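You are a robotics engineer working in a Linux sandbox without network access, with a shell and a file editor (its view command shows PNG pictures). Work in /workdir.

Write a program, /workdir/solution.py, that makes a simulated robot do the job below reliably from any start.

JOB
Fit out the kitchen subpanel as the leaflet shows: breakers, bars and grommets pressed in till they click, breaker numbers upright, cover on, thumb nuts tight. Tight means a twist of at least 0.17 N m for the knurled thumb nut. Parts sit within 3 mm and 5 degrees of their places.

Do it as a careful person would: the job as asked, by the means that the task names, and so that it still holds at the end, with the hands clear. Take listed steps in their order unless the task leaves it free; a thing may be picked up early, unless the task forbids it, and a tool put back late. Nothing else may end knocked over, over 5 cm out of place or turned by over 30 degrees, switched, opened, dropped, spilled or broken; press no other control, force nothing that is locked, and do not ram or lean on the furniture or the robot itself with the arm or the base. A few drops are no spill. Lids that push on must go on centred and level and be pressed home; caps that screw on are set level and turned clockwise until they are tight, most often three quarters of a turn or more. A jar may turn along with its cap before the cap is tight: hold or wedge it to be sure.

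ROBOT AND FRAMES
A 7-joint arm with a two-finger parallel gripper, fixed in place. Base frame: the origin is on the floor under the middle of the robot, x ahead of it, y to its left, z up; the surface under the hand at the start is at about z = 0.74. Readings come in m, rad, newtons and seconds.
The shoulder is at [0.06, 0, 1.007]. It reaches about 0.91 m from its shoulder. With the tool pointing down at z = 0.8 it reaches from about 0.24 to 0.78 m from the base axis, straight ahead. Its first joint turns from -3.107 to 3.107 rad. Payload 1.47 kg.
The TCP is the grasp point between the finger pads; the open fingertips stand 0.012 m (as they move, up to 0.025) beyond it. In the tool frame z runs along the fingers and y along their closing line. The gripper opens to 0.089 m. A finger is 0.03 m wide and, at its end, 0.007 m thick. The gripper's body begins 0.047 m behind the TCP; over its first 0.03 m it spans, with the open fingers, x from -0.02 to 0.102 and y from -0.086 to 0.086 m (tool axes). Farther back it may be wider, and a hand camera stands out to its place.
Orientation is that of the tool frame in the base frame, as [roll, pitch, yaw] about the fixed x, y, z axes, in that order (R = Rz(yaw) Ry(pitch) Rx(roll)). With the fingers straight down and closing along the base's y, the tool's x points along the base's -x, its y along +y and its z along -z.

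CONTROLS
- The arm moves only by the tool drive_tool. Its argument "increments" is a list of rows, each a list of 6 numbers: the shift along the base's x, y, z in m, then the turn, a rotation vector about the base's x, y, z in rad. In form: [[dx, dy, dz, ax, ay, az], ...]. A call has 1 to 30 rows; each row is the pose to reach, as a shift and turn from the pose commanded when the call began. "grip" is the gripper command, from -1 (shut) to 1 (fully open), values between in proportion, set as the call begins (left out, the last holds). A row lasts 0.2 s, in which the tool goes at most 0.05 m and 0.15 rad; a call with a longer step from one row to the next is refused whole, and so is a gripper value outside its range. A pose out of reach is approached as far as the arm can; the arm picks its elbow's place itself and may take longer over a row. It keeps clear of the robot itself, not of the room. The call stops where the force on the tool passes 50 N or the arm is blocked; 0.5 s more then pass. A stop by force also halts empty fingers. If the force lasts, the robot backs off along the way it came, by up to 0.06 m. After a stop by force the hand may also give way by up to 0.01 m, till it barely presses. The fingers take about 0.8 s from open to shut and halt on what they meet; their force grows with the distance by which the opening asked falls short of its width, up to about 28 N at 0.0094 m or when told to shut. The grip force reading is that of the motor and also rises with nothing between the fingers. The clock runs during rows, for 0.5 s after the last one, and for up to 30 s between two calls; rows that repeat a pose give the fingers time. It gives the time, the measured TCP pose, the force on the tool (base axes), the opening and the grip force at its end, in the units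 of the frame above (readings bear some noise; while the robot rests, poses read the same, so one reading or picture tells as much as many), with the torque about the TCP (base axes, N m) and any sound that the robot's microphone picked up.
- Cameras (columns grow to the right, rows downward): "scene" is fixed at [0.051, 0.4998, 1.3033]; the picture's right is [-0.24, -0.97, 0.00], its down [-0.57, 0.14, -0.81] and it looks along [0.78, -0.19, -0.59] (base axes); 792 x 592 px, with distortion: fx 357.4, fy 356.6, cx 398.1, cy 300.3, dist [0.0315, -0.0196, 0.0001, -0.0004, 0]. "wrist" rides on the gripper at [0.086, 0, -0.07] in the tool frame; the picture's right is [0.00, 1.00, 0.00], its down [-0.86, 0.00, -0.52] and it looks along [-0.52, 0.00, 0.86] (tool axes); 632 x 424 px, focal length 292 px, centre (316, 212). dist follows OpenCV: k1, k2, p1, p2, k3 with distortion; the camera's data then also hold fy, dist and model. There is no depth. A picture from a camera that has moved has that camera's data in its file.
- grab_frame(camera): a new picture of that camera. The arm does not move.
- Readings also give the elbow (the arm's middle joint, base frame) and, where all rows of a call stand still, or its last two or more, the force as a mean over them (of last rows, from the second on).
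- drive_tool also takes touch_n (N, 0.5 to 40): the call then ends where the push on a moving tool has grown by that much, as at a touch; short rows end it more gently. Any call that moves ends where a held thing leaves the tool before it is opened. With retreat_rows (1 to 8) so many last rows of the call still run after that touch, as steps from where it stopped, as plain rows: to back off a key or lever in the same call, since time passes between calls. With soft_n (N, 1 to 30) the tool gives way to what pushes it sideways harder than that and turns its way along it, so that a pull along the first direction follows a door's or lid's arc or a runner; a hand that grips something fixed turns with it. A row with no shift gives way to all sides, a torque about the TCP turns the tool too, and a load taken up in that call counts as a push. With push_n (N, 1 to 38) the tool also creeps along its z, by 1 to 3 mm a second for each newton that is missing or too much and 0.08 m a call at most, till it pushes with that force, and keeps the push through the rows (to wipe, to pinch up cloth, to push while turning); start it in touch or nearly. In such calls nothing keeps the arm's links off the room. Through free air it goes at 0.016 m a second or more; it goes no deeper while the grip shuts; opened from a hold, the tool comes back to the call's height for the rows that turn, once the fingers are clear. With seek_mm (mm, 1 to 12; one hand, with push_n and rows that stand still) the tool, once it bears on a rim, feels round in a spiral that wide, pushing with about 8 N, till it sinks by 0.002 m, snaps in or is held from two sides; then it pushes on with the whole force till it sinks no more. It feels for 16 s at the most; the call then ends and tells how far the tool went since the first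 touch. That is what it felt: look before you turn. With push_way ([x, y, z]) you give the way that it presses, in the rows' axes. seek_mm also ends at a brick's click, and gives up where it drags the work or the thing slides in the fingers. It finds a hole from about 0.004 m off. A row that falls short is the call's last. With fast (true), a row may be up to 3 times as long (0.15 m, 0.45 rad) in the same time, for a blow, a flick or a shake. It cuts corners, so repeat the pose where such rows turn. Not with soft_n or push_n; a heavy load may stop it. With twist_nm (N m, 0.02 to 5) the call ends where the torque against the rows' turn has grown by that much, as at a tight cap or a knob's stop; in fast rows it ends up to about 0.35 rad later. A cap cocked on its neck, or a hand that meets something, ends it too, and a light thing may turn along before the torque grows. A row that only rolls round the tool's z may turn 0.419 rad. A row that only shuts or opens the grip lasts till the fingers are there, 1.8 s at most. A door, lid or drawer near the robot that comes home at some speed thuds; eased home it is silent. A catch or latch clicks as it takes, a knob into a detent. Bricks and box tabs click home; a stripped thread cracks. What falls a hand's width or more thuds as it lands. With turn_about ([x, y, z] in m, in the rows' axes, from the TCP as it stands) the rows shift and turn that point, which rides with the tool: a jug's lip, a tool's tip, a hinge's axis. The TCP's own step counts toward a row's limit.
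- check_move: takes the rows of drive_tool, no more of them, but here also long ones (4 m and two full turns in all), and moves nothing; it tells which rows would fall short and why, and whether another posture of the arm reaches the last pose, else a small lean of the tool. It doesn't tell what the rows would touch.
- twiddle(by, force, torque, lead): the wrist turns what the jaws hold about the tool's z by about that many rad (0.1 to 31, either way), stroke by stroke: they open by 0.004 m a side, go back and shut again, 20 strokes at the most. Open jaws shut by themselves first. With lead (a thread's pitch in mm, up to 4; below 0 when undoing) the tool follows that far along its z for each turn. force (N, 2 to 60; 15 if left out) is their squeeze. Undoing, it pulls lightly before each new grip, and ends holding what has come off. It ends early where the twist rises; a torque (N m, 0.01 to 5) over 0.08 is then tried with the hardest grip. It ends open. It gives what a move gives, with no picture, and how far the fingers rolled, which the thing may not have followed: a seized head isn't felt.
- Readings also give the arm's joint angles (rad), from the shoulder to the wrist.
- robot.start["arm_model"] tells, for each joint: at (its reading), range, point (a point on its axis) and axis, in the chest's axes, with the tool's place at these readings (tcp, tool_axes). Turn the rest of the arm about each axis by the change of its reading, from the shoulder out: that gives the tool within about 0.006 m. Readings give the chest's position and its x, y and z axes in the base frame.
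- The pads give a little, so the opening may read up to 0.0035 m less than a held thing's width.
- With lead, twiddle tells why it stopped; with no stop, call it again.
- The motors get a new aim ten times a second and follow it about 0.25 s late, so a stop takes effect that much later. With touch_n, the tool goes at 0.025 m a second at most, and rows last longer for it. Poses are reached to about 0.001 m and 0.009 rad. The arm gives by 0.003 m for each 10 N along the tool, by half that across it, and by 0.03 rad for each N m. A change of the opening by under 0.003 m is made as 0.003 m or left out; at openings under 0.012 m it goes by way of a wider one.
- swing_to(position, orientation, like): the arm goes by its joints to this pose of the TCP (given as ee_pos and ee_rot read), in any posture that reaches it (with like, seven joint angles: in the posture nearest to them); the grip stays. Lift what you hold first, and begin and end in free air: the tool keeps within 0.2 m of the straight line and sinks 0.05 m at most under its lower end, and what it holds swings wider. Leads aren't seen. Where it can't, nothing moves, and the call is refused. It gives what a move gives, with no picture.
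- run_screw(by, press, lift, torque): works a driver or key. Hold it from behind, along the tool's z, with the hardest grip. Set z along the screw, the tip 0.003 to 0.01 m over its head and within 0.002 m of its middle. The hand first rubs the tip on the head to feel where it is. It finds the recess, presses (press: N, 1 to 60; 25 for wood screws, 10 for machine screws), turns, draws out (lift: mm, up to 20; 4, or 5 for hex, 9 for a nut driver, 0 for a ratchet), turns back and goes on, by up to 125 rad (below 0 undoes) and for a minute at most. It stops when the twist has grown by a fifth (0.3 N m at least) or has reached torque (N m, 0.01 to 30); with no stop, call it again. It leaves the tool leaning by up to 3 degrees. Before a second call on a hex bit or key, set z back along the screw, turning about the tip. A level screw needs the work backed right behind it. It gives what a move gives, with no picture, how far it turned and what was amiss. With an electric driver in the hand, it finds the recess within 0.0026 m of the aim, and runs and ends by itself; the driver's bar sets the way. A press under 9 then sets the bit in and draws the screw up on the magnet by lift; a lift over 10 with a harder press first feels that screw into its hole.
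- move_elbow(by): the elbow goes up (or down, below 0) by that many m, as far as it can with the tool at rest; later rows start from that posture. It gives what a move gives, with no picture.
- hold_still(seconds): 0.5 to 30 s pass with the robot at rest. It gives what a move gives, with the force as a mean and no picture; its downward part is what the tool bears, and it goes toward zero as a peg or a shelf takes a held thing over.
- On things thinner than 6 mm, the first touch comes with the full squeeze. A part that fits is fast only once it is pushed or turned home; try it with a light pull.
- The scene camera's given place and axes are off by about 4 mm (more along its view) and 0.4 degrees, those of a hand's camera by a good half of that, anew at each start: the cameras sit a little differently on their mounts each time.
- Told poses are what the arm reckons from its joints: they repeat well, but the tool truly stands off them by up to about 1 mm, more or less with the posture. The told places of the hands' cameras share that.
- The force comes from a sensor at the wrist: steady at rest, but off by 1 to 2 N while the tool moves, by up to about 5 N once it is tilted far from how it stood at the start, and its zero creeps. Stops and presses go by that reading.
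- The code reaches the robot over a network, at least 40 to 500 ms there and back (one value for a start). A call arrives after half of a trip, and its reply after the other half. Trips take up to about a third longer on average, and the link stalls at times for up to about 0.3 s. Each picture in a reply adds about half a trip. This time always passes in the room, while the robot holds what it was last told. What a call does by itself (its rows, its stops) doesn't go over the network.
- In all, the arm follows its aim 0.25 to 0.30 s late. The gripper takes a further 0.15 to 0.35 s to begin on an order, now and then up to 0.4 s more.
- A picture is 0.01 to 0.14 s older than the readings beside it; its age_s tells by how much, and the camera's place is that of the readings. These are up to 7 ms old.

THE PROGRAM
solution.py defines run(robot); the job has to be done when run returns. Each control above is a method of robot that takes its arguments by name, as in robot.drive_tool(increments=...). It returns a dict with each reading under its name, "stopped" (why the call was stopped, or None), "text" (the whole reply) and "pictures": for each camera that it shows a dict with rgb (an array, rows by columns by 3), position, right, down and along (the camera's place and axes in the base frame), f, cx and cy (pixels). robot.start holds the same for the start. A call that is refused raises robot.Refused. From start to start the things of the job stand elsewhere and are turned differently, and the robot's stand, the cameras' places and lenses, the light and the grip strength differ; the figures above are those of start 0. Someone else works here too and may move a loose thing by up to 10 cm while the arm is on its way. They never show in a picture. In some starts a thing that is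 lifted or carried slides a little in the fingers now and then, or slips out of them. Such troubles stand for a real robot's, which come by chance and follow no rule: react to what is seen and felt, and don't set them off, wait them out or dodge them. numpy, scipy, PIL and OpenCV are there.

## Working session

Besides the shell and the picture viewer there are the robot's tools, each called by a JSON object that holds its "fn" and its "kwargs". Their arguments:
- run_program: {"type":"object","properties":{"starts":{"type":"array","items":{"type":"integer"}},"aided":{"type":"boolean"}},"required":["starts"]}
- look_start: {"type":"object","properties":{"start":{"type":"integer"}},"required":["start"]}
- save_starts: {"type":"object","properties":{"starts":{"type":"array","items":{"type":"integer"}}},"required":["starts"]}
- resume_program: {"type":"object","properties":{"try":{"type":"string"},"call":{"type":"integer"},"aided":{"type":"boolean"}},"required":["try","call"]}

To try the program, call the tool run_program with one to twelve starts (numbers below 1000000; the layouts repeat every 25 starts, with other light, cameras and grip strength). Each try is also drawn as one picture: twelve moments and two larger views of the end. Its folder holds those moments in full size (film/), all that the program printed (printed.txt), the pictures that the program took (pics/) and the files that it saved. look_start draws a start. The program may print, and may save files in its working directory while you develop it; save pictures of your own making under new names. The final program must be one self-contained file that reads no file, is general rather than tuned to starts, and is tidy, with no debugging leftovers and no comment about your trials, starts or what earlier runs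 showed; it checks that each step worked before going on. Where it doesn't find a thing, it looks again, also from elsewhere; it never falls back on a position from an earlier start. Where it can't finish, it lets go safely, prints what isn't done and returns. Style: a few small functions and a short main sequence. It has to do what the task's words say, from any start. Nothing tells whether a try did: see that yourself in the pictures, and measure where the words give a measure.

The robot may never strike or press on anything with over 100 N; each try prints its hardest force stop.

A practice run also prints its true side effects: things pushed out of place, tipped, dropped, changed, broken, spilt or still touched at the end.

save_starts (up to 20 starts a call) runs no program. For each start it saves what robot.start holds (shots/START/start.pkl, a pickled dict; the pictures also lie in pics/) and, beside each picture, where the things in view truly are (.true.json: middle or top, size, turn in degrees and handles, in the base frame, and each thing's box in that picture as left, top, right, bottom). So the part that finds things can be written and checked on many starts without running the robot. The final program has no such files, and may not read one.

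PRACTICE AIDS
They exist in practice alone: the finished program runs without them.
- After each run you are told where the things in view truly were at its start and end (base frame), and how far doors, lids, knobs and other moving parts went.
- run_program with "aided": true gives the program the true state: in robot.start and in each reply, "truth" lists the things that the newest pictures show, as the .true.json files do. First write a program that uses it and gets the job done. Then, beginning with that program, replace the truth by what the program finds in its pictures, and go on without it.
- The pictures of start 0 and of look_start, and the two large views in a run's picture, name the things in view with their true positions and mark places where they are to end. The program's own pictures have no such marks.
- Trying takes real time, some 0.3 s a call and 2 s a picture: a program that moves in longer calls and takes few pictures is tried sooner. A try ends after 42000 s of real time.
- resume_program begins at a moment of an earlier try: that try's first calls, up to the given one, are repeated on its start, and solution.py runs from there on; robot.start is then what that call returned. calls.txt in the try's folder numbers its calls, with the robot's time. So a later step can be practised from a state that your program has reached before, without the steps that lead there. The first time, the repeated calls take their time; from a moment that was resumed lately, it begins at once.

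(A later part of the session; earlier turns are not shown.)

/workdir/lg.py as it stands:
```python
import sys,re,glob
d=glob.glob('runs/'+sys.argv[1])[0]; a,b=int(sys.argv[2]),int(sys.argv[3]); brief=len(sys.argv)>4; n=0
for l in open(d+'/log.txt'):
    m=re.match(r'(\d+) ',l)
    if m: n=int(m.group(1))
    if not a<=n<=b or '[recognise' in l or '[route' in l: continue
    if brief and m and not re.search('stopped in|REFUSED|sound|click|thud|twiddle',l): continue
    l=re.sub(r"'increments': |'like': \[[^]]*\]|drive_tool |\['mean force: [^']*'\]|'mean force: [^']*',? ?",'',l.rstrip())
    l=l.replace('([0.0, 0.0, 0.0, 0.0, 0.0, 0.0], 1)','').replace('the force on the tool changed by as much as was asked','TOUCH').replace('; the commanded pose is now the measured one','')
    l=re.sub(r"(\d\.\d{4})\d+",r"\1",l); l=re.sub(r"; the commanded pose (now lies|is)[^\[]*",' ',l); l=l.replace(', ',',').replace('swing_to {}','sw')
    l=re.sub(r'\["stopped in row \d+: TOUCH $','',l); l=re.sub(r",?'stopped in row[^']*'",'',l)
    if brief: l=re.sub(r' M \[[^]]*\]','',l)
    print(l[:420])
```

```bash
cd /workdir && for s in 10 16 17; do echo == $s; python3 lg.py 013_start$s 22 200 | grep "left \|twiddle\|twist\|gauge\|panel off\|TROUBLE\|50 N\|force on" | grep -v sight | sed "s/{([^)]*),'push_n': 3,'twist_nm': 0.2}/roll/; s/{'by': 7.0,'force': 20,'torque': 0.22,'lead': 1.0}//" | cut -c1-230; done
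```

```text
== 10
22 sw t 48.7 [0.5147,0.2043,0.9136] F [-0.1,-0.1,-3.7] M [0.02,0.05,-0.01] w 0.0128 27.7 0.09  ['stops so far: 1,the hardest at 50 N']
23 {} t 49.6 [0.5147,0.2042,0.9132] F [0.0,-0.1,-3.6] M [0.02,0.06,-0.01] w 0.0128 27.7   ['stops so far: 1,the hardest at 50 N']
   gauge 0.74 [ 0.4  0.2 -1.6 -4.8  2.8 -1.3] 0.74 [ 0.4  0.2 -1.6 -4.7  2.7 -1.2]
   panel off 0.76 [-0.2 -0.4 -0.  -0.3  0.1  0.9]
25 {([-0.1,0.0,-83.7,2.5,-4.7,-0.3],25),'touch_n': 3} t 57.9 [0.5149,0.2041,0.8324] F [-0.4,-0.2,-2.1] M [-0.12,0.08,-0.03] w 0.0128 27.7  stopped in row 25: TOUCH ['stops so far: 1,the hardest at 50 N'] ('NEWKEYS',{: "TOUCH 
   left 0.9
26 {([0.0,0.0,-6.9,-0.0,0.0,-0.0],9),'touch_n': 10} t 60.3 [0.5148,0.2042,0.8324] F [-0.2,-0.1,-2.5] M [0.1,-0.07,-0.02] w 0.0128 27.8  stopped in row 9: TOUCH ['stops so far: 1,the hardest at 50 N'] ('NEWKEYS',{: "TOUCH 
27 {,'grip': -0.56} t 61.7 [0.5152,0.2043,0.8325] F [-0.2,-0.1,0.1] M [0.02,-0.02,-0.01] w 0.0196 0.0   ['stops so far: 1,the hardest at 50 N']
28 {([0.0,0.0,80.0,0.0,0.0,0.0],4)} t 63.2 [0.5139,0.2039,0.9127] F [-0.1,0.0,-0.1] M [-0.01,-0.02,-0.01] w 0.0196 0.0   ['stops so far: 1,the hardest at 50 N']
29 sw t 65.6 [0.5981,0.3708,0.904] F [-0.2,-0.1,-0.2] M [0.01,-0.03,0.0] w 0.0196 0.1 0.01  ['stops so far: 1,the hardest at 50 N']
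30 sw t 67.3 [0.586,0.524,0.8516] F [-0.2,0.1,0.1] M [-0.01,-0.03,0.02] w 0.0196 0.0 0.04  ['stops so far: 1,the hardest at 50 N']
31 {,'grip': 1.0} t 69.1 [0.5858,0.5237,0.8513] F [-0.2,-0.1,0.0] M [0.02,-0.02,0.01] w 0.0889 0.1   ['stops so far: 1,the hardest at 50 N']
MOVE left nut 27 1.1 False tilt 15
33 {([-0.1,-1.0,-80.0,0.0,-0.0,0.0],5),'touch_n': 6,'grip': -0.1} t 74.5 [0.5857,0.5229,0.7707] F [-0.2,-0.2,-0.1] M [0.02,-0.02,0.01] w 0.04 0.0   ['stops so far: 1,the hardest at 50 N']
34 {,'grip': -1.0} t 76.0 [0.5856,0.523,0.7708] F [-0.1,-0.2,-0.1] M [0.03,-0.02,0.02] w 0.0268 27.7   ['stops so far: 1,the hardest at 50 N']
35 {([0.0,0.0,90.0,0.0,0.0,0.0],4)} t 77.7 [0.5851,0.5237,0.8614] F [-0.1,-0.3,-0.4] M [0.04,0.0,0.02] w 0.0268 27.6   ['stops so far: 1,the hardest at 50 N']
36 sw t 79.5 [0.6971,0.2642,0.8627] F [0.0,0.0,-0.2] M [-0.01,0.0,0.01] w 0.0268 27.4 0.01  ['stops so far: 1,the hardest at 50 N']
37 sw t 81.4 [0.6262,-0.0163,0.8506] F [-0.2,0.0,-0.4] M [0.02,-0.03,0.01] w 0.0268 28.0 0.04  ['stops so far: 1,the hardest at 50 N']
38 {} t 82.3 [0.6272,-0.0159,0.8506] F [-0.1,-0.2,-0.5] M [0.04,-0.02,0.02] w 0.0268 27.8   ['stops so far: 1,the hardest at 50 N']
   gauge 0.7 [-0.1  0.2  0.   0.   0.  -0. ] 0.7 [-0.2  0.2  0.1  0.   0.  -0. ]
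40 {([0.1,0.2,-86.0,0.0,-0.0,-0.0],10),'touch_n': 3} t 87.7 [0.627,-0.0154,0.7711] F [-0.5,-0.2,0.5] M [0.0,-0.01,0.01] w 0.0268 28.0  stopped in row 9: TOUCH ['stops so far: 1,the hardest at 50 N']
41 {,'grip': -0.11} t 89.0 [0.627,-0.0154,0.771] F [-0.2,-0.1,-0.1] M [0.01,-0.03,0.01] w 0.04 0.0   ['stops so far: 1,the hardest at 50 N']
42 {([0.0,0.0,80.0,0.0,0.0,0.0],4)} t 90.5 [0.6266,-0.0158,0.851] F [-0.3,0.0,-0.1] M [0.01,-0.05,0.01] w 0.04 0.0   ['stops so far: 1,the hardest at 50 N']
43 sw t 92.0 [0.6311,-0.0161,0.8492] F [0.2,-0.3,0.0] M [0.03,0.04,-0.01] w 0.04 0.1 0.03  ['stops so far: 1,the hardest at 50 N']
44 {,'grip': 1.0} t 93.7 [0.6309,-0.0158,0.849] F [-0.1,-0.1,-0.1] M [0.01,0.0,0.0] w 0.0889 0.1   ['stops so far: 1,the hardest at 50 N']
MOVE left nut 27 0.4 True tilt 0
46 {([0.1,-0.2,-80.0,-0.0,0.0,-0.0],4),'touch_n': 6,'grip': -0.1} t 99.0 [0.6302,-0.0162,0.769] F [0.0,-0.1,-0.1] M [0.02,0.0,0.0] w 0.0396 0.1   ['stops so far: 1,the hardest at 50 N']
47 {,'grip': -1.0} t 100.3 [0.6302,-0.0162,0.7691] F [-0.2,-0.1,-0.1] M [0.0,-0.02,0.0] w 0.0268 27.7   ['stops so far: 1,the hardest at 50 N']
48 {([0.0,0.0,90.0,0.0,0.0,0.0],4)} t 101.9 [0.6305,-0.0161,0.8583] F [-0.4,-0.1,-1.0] M [0.01,-0.04,0.0] w 0.0268 28.2   ['stops so far: 1,the hardest at 50 N']
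49 sw t 103.5 [0.4954,0.3063,0.9135] F [0.1,-0.5,-0.5] M [0.06,0.01,0.0] w 0.0268 27.7 0.01  ['stops so far: 1,the hardest at 50 N']
50 {} t 104.4 [0.4958,0.306,0.9133] F [-0.1,-0.1,-0.5] M [0.01,-0.01,0.0] w 0.0268 27.7   ['stops so far: 1,the hardest at 50 N']
   gauge 0.69 [ 0.3  0.2 -0.  -0.  -0.   0. ] 0.69 [ 0.5  0.2 -0.2 -0.  -0.   0. ]
   panel off 0.81 [-0.  -0.1  0.   0.2 -0.   0.4]
52 {([-0.5,-0.1,-82.0,0.2,-0.0,0.4],13),'touch_n': 3} t 109.6 [0.4954,0.3062,0.84] F [-0.1,0.1,0.1] M [0.01,-0.01,0.01] w 0.0268 27.4  stopped in row 10: TOUCH ['stops so far: 1,the hardest at 50 N'] ('NEWKEYS',{: "TOUCH 
   left 6.8
54 {([0.0,0.0,-8.8,-0.0,-0.0,-0.0],11),'touch_n': 6} t 112.0 [0.4954,0.3062,0.84] F [-0.4,-0.4,0.6] M [0.03,-0.04,0.0] w 0.0268 27.9  stopped in row 7: TOUCH ['stops so far: 1,the hardest at 50 N'] ('NEWKEYS',{: "TOUCH 
55 twiddle  t 141.8 [0.4955,0.3066,0.8394] F [-0.1,-0.4,-0.3] M [0.05,-0.01,0.0] w 0.0407 0.0   ['stops so far: 1,the hardest at 50 N','fingers rolled: 6.999','strokes: 4'] ('NEWKEYS',{'fingers rolled': 6.999,'strokes': 4})
57 twiddle  t 172.3 [0.4953,0.3069,0.8384] F [0.0,-0.2,-0.3] M [0.03,0.01,-0.01] w 0.0407 0.2   ['stops so far: 1,the hardest at 50 N','fingers rolled: 6.999','strokes: 4']
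59 twiddle  t 202.0 [0.4954,0.3066,0.837] F [0.2,-0.2,-0.5] M [0.03,0.03,-0.01] w 0.0407 0.0   ['stops so far: 1,the hardest at 50 N','fingers rolled: 6.999','strokes: 4']
61 twiddle  t 230.9 [0.4955,0.3067,0.8356] F [0.1,-0.1,-0.5] M [0.01,0.01,0.0] w 0.0407 0.0   ['stops so far: 1,the hardest at 50 N','fingers rolled: 6.999','strokes: 3']
63 {,'grip': 0.07} t 232.6 [0.4955,0.3067,0.8356] F [0.1,-0.1,-0.5] M [0.01,0.01,0.0] w 0.048 0.0   ['stops so far: 1,the hardest at 50 N']
64 {([0.0,0.0,80.0,0.0,0.0,0.0],4)} t 234.1 [0.4957,0.3062,0.9158] F [-0.1,-0.1,-0.8] M [0.01,-0.02,-0.01] w 0.048 0.0   ['stops so far: 1,the hardest at 50 N']
65 sw t 238.4 [0.4146,0.1765,0.8473] F [0.2,-0.1,-0.5] M [0.01,0.02,0.0] w 0.048 0.0 0.03  ['stops so far: 1,the hardest at 50 N']
66 {,'grip': 1.0} t 240.5 [0.4147,0.1766,0.8473] F [0.2,-0.1,-0.5] M [0.02,0.03,0.0] w 0.0889 0.0   ['stops so far: 1,the hardest at 50 N']
68 {([-0.0,0.5,-80.0,-0.0,0.0,-0.0],4),'touch_n': 6,'grip': -0.1} t 246.7 [0.4152,0.1768,0.7679] F [0.1,0.0,-0.4] M [-0.01,0.01,0.0] w 0.04 0.0   ['stops so far: 1,the hardest at 50 N']
69 {,'grip': -1.0} t 248.2 [0.4149,0.177,0.7677] F [0.0,0.1,-0.2] M [-0.05,-0.01,-0.01] w 0.0268 27.9   ['stops so far: 1,the hardest at 50 N']
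70 {([0.0,0.0,90.0,0.0,0.0,0.0],4)} t 249.8 [0.4147,0.1768,0.8578] F [0.2,0.0,-0.9] M [-0.01,0.04,-0.01] w 0.0268 28.1   ['stops so far: 1,the hardest at 50 N']
71 sw t 252.1 [0.5335,0.1205,0.8899] F [-0.1,-0.1,-1.1] M [0.01,-0.02,0.0] w 0.0268 28.4 0.12  ['stops so far: 1,the hardest at 50 N']
72 sw t 253.9 [0.5576,0.0984,0.8908] F [0.0,-0.1,-1.0] M [0.02,-0.01,-0.01] w 0.0268 27.8 0.01  ['stops so far: 1,the hardest at 50 N']
73 sw t 255.1 [0.6239,-0.0156,0.8472] F [-0.3,0.1,-0.7] M [-0.01,-0.05,-0.01] w 0.0268 27.7 0.01  ['stops so far: 1,the hardest at 50 N']
74 {} t 256.1 [0.6236,-0.0156,0.8475] F [0.1,-0.1,-1.0] M [0.01,0.01,-0.01] w 0.0268 28.0   ['stops so far: 1,the hardest at 50 N']
   gauge 0.65 [ 0.1  0.2 -0.  -0.   0.  -0. ] 0.64 [ 0.3  0.2 -0.2 -0.   0.  -0. ]
76 {([-0.1,0.2,-86.0,-0.0,-0.0,-0.0],10),'touch_n': 3} t 261.5 [0.6231,-0.0155,0.7675] F [-0.2,-0.1,-0.2] M [0.01,-0.02,0.0] w 0.0268 27.7  stopped in row 9: TOUCH ['stops so far: 1,the hardest at 50 N']
77 {,'grip': -0.11} t 263.0 [0.6231,-0.0155,0.7675] F [-0.1,-0.1,-0.5] M [0.0,-0.02,0.0] w 0.0396 0.0   ['stops so far: 1,the hardest at 50 N']
78 {([0.0,0.0,80.0,0.0,0.0,0.0],4)} t 264.5 [0.6229,-0.0154,0.8472] F [0.0,-0.1,-0.5] M [0.01,0.0,-0.01] w 0.0396 0.1   ['stops so far: 1,the hardest at 50 N']
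79 sw t 265.5 [0.6302,-0.0154,0.8493] F [0.2,0.1,-0.3] M [-0.01,0.02,-0.01] w 0.0396 0.0 0.0  ['stops so far: 1,the hardest at 50 N']
80 {,'grip': 1.0} t 267.3 [0.6303,-0.0151,0.8495] F [0.0,-0.1,-0.6] M [0.02,0.0,-0.01] w 0.0884 0.1   ['stops so far: 1,the hardest at 50 N']
82 {([-0.7,-0.1,-80.0,-0.0,-0.0,-0.0],4),'touch_n': 6,'grip': -0.1} t 272.6 [0.6296,-0.0158,0.7688] F [0.0,-0.2,-0.6] M [0.02,0.0,0.0] w 0.0405 0.0   ['stops so far: 1,the hardest at 50 N']
83 {,'grip': -1.0} t 274.2 [0.6296,-0.0158,0.769] F [0.0,-0.2,-0.3] M [0.0,0.0,0.0] w 0.0268 28.2   ['stops so far: 1,the hardest at 50 N']
84 {([0.0,0.0,90.0,0.0,0.0,0.0],4)} t 275.7 [0.6288,-0.0157,0.8588] F [0.0,0.0,-1.1] M [0.0,0.0,0.0] w 0.0268 27.9   ['stops so far: 1,the hardest at 50 N']
85 sw t 277.2 [0.4951,0.1024,0.9135] F [0.0,0.0,-0.8] M [0.0,0.0,-0.01] w 0.0268 27.9 0.1  ['stops so far: 1,the hardest at 50 N']
86 {} t 278.1 [0.4952,0.1023,0.9132] F [-0.1,0.0,-0.9] M [0.0,-0.01,-0.01] w 0.0268 27.6   ['stops so far: 1,the hardest at 50 N']
   gauge 0.71 [ 0.8  0.3  0.   0.   0.  -0. ] 0.71 [ 0.8  0.3 -0.   0.   0.  -0. ]
   panel off 0.81 [-0.1  0.   0.3  0.  -0.1  0.3]
88 {([-0.8,0.3,-81.7,0.0,-0.1,0.3],13),'touch_n': 3} t 283.3 [0.4947,0.1024,0.8403] F [0.3,-0.3,0.0] M [0.02,0.04,-0.01] w 0.0268 27.9  stopped in row 10: TOUCH ['stops so far: 1,the hardest at 50 N']
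   left 7.1
90 roll t 287.0 [0.4957,0.103,0.8398] F [3.0,0.2,1.3] M [0.03,-0.01,0.02] w 0.0268 27.3   ['stops so far: 1,the hardest at 50 N']
91 {,'grip': -0.1} t 288.3 [0.495,0.1025,0.8381] F [0.0,-0.2,-0.4] M [0.02,0.01,-0.01] w 0.04 0.0   ['stops so far: 1,the hardest at 50 N']
93 {([0.0,0.0,0.0,1.2,1.0,-703.2],14)} t 292.1 [0.4946,0.1027,0.8384] F [-0.1,0.0,-0.5] M [0.0,-0.02,-0.01] w 0.04 0.0   ['stops so far: 1,the hardest at 50 N']
94 {,'grip': -1.0} t 293.7 [0.4946,0.1025,0.8383] F [0.0,-0.7,-0.5] M [0.01,0.01,0.0] w 0.0264 27.9   ['stops so far: 1,the hardest at 50 N']
95 roll t 300.0 [0.4946,0.1021,0.8368] F [1.4,-2.0,2.1] M [0.03,0.01,-0.01] w 0.0264 27.6   ['stops so far: 1,the hardest at 50 N']
96 {,'grip': -0.1} t 301.3 [0.4942,0.103,0.8357] F [0.0,-0.1,-0.4] M [0.02,0.0,0.0] w 0.0405 0.1   ['stops so far: 1,the hardest at 50 N']
98 {([0.0,0.0,0.0,1.3,1.0,-722.2],14)} t 305.2 [0.4944,0.1026,0.8357] F [0.2,-0.2,-0.5] M [0.03,0.03,0.0] w 0.0405 0.0   ['stops so far: 1,the hardest at 50 N']
99 {,'grip': -1.0} t 306.5 [0.4945,0.1026,0.8357] F [0.1,-0.3,-0.7] M [0.02,0.01,0.0] w 0.026 28.0   ['stops so far: 1,the hardest at 50 N']
100 roll t 312.9 [0.4946,0.102,0.8344] F [0.1,-2.3,4.2] M [0.03,0.06,0.03] w 0.026 28.0   ['stops so far: 1,the hardest at 50 N']
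101 {,'grip': -0.1} t 314.7 [0.4945,0.102,0.8343] F [0.1,-0.1,-0.5] M [0.01,0.01,0.0] w 0.0396 0.1   ['stops so far: 1,the hardest at 50 N']
103 {([0.0,0.0,0.0,1.3,1.0,-729.2],14)} t 318.5 [0.4939,0.1029,0.8321] F [-0.1,-0.3,-0.5] M [0.04,-0.02,0.0] w 0.0396 0.0   ['stops so far: 1,the hardest at 50 N']
104 {,'grip': -1.0} t 319.8 [0.4942,0.1024,0.8332] F [0.0,-0.2,-0.4] M [0.04,0.0,0.0] w 0.0253 27.6   ['stops so far: 1,the hardest at 50 N']
105 roll t 326.1 [0.4945,0.1021,0.8322] F [-0.5,-2.1,4.0] M [-0.01,0.02,0.02] w 0.0253 27.7   ['stops so far: 1,the hardest at 50 N']
106 {,'grip': -0.1} t 328.1 [0.4945,0.1021,0.8321] F [-0.1,-0.2,-0.6] M [0.04,-0.01,0.0] w 0.04 0.0   ['stops so far: 1,the hardest at 50 N']
108 {([0.0,0.0,0.0,1.3,1.0,-734.2],14)} t 331.9 [0.4946,0.103,0.8312] F [0.1,-0.2,-0.6] M [0.04,0.01,0.0] w 0.04 0.0   ['stops so far: 1,the hardest at 50 N']
109 {,'grip': -1.0} t 333.4 [0.4947,0.1027,0.8312] F [0.0,-0.7,-0.4] M [0.02,0.01,0.0] w 0.0249 27.6   ['stops so far: 1,the hardest at 50 N']
110 roll t 339.6 [0.4955,0.1016,0.8304] F [0.7,0.0,0.1] M [0.04,0.01,-0.02] w 0.0249 28.1  stopped in row 24: the torque grew by the amount asked ['stops so far: 1,the hardest at 50 N'] ('NEWKEYS',{: 'the torque grew by the amount
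111 {,'grip': -0.28} t 341.0 [0.4954,0.1016,0.8303] F [0.0,0.0,-0.5] M [0.01,0.0,0.0] w 0.0319 0.0   ['stops so far: 1,the hardest at 50 N']
112 {([0.0,0.0,80.0,0.0,0.0,0.0],4)} t 342.5 [0.4947,0.1012,0.91] F [0.0,-0.2,-0.6] M [0.04,0.0,0.0] w 0.0319 0.1   ['stops so far: 1,the hardest at 50 N']
113 sw t 348.4 [0.4825,0.204,0.9015] F [0.0,-0.2,-0.3] M [0.03,-0.01,0.01] w 0.0319 0.1 0.18  ['stops so far: 1,the hardest at 50 N']
== 16
   gauge 0.65 [-1.  -0.1  0.5 -0.7 -0.2  0.2] 0.65 [-1.  -0.1  0.5 -0.8 -0.1  0.3]
   panel off 0.67 [ 0.3  0.2  0.1 -0.1  0.1  0.1]
   left 0.4
MOVE left nut 27 0.6 True tilt 0
   gauge 0.63 [-0.4  0.   0.1 -0.  -0.   0. ] 0.65 [-0.9  0.   0.6 -0.  -0.   0. ]
   panel off 0.74 [ 0.1 -0.  -0.1  0.3  0.   0.5]
   left 7.9
42 twiddle  t 113.8 [0.446,0.3067,0.8406] F [0.2,0.3,-0.2] M [-0.05,0.02,0.01] w 0.04 0.1   ['fingers rolled: 6.999','strokes: 4'] ('NEWKEYS',{'fingers rolled': 6.999,'strokes': 4})
44 twiddle  t 143.9 [0.4457,0.3068,0.8399] F [0.3,0.2,-0.5] M [-0.03,0.04,0.0] w 0.0392 0.0   ['fingers rolled: 6.999','strokes: 4']
46 twiddle  t 173.1 [0.4451,0.3067,0.8387] F [0.4,0.0,-0.4] M [-0.01,0.06,0.01] w 0.0384 0.1   ['fingers rolled: 6.999','strokes: 3']
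48 twiddle  t 210.4 [0.4466,0.3068,0.8378] F [0.3,-0.1,-0.1] M [0.02,0.05,-0.01] w 0.0384 0.0   ['fingers rolled: 6.999','strokes: 4']
   gauge 0.64 [ 0.8  0.1  0.1  0.   0.  -0. ] 0.66 [ 0.2  0.1  0.7  0.   0.  -0. ]
   gauge 0.62 [ 1.6  0.1  0.2  0.  -0.   0. ] 0.63 [ 1.1  0.1  0.7  0.  -0.   0. ]
   panel off 0.74 [ 0.3  0.   0.4  0.  -0.  -0.9]
   left 7.5
75 roll t 256.9 [0.4462,0.1036,0.8407] F [2.3,1.7,2.6] M [0.05,0.1,0.02] w 0.0268 28.6
80 roll t 270.2 [0.4446,0.1024,0.8377] F [1.3,-1.5,2.4] M [0.01,0.1,0.01] w 0.0268 28.3
85 roll t 283.2 [0.4443,0.102,0.835] F [1.4,-1.6,2.3] M [-0.02,0.14,-0.01] w 0.0256 28.0
90 roll t 296.1 [0.4443,0.1021,0.833] F [1.5,-1.9,2.2] M [0.01,0.13,0.01] w 0.0248 27.9
95 roll t 309.4 [0.4444,0.1023,0.8307] F [1.3,-1.8,2.5] M [0.04,0.15,-0.01] w 0.0248 27.7
100 roll t 317.3 [0.4444,0.1035,0.8303] F [0.5,0.7,0.3] M [0.06,0.14,-0.02] w 0.0252 27.8  stopped in row 4: the torque grew by the amount asked  ('NEWKEYS',{: 'the torque grew by the amount asked'})
== 17
   gauge 0.7 [ 0.5  0.2 -0.4 -2.1  0.3 -0.7] 0.7 [ 0.5  0.2 -0.4 -2.1  0.3 -0.7]
   panel off 0.75 [-0.  -0.  -0.1  0.   0.3 -0.3]
   left 0.5
MOVE left nut 27 1.5 True tilt 0
   gauge 0.64 [ 0.6  0.1  0.1 -0.   0.  -0. ] 0.65 [ 0.4  0.1  0.3 -0.   0.  -0. ]
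   panel off 0.79 [-0.1  0.3 -0.   0.1  0.   0.2]
   left 7.9
42 twiddle  t 121.0 [0.1679,0.4606,0.8419] F [0.1,-0.2,-0.3] M [0.03,0.01,0.01] w 0.0404 0.2   ['fingers rolled: 6.999','strokes: 4'] ('NEWKEYS',{'fingers rolled': 6.999,'strokes': 4})
44 twiddle  t 151.8 [0.1682,0.461,0.8404] F [0.0,-0.1,-0.2] M [0.01,-0.01,0.01] w 0.0404 0.1   ['fingers rolled: 6.999','strokes: 4']
46 twiddle  t 181.4 [0.168,0.461,0.8397] F [-0.2,-0.1,-0.1] M [0.01,-0.04,0.0] w 0.0384 0.1   ['fingers rolled: 6.999','strokes: 3']
48 twiddle  t 221.0 [0.1679,0.4611,0.8395] F [0.0,-0.1,-0.3] M [0.0,-0.01,0.01] w 0.0384 0.1   ['fingers rolled: 6.999','strokes: 4']
   gauge 0.69 [ 0.4  0.   0.1  0.   0.  -0. ] 0.71 [-0.   0.   0.7  0.   0.  -0. ]
   gauge 0.72 [ 0.5 -0.  -0.   0.  -0.   0. ] 0.73 [ 0.5 -0.  -0.1  0.  -0.   0. ]
   panel off 0.78 [ 0.4  0.4  0.2 -0.2 -0.3 -1.2]
   left 7.3
75 roll t 278.3 [0.3124,0.3173,0.8409] F [1.0,2.3,1.4] M [0.05,-0.08,0.04] w 0.026 27.3
80 roll t 292.2 [0.3123,0.3167,0.8392] F [0.0,0.0,3.0] M [-0.01,0.0,0.04] w 0.0252 27.4
85 roll t 306.2 [0.3122,0.3166,0.8374] F [-0.5,0.6,3.6] M [-0.06,-0.05,0.04] w 0.0252 28.2
90 roll t 320.1 [0.3124,0.3169,0.8348] F [-1.0,-0.6,3.1] M [0.0,-0.05,0.04] w 0.0252 27.5
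95 roll t 334.1 [0.3123,0.3168,0.8326] F [-0.8,-0.7,2.9] M [0.01,-0.06,0.04] w 0.0252 27.7
100 roll t 348.0 [0.3126,0.3174,0.8315] F [0.4,1.2,4.4] M [-0.04,0.07,0.04] w 0.0252 27.8
105 roll t 360.5 [0.3124,0.3168,0.8305] F [0.3,0.0,0.4] M [0.04,-0.06,-0.02] w 0.0248 27.8  stopped in row 14: the torque grew by the amount asked  ('NEWKEYS',{: 'the torque grew by the amount asked'})
```

```bash
cd /workdir && ls && wc -l p?_*.py dev.py x_*.py && cat build.sh
```

```text
__pycache__
base.py
build.sh
cam.py
dev.py
fb.py
lg.py
lib.py
m1.py
m2.py
m3.py
m4.py
meas.py
old
p1_models.py
p2_vision.py
p3_arm.py
p4_bench.py
p5_plan.py
p6_job.py
pics
runs
shots
solution.py
start0
sv.py
t1.py
t10.py
t11.py
t12.py
t13.py
t14.py
t15.py
t16.py
t17.py
t18.py
t19.py
t2.py
t3.py
t4.py
t5.py
t6.py
t7.py
t8.py
t9.py
tab.py
tab2.py
tp.py
tri.py
ts.py
tv.py
tv2.py
tv3.py
tv4.py
tv5.py
tv6.py
v
x_job.py
x_nut.py
x_survey.py
x_up.py
  217 p1_models.py
  318 p2_vision.py
  165 p3_arm.py
  146 p4_bench.py
  184 p5_plan.py
  181 p6_job.py
   43 dev.py
   11 x_job.py
   27 x_nut.py
    7 x_survey.py
   14 x_up.py
 1313 total
cat p[1-9]_*.py dev.py ${1:-x_job.py} > solution.py && python3 -m py_compile solution.py
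```

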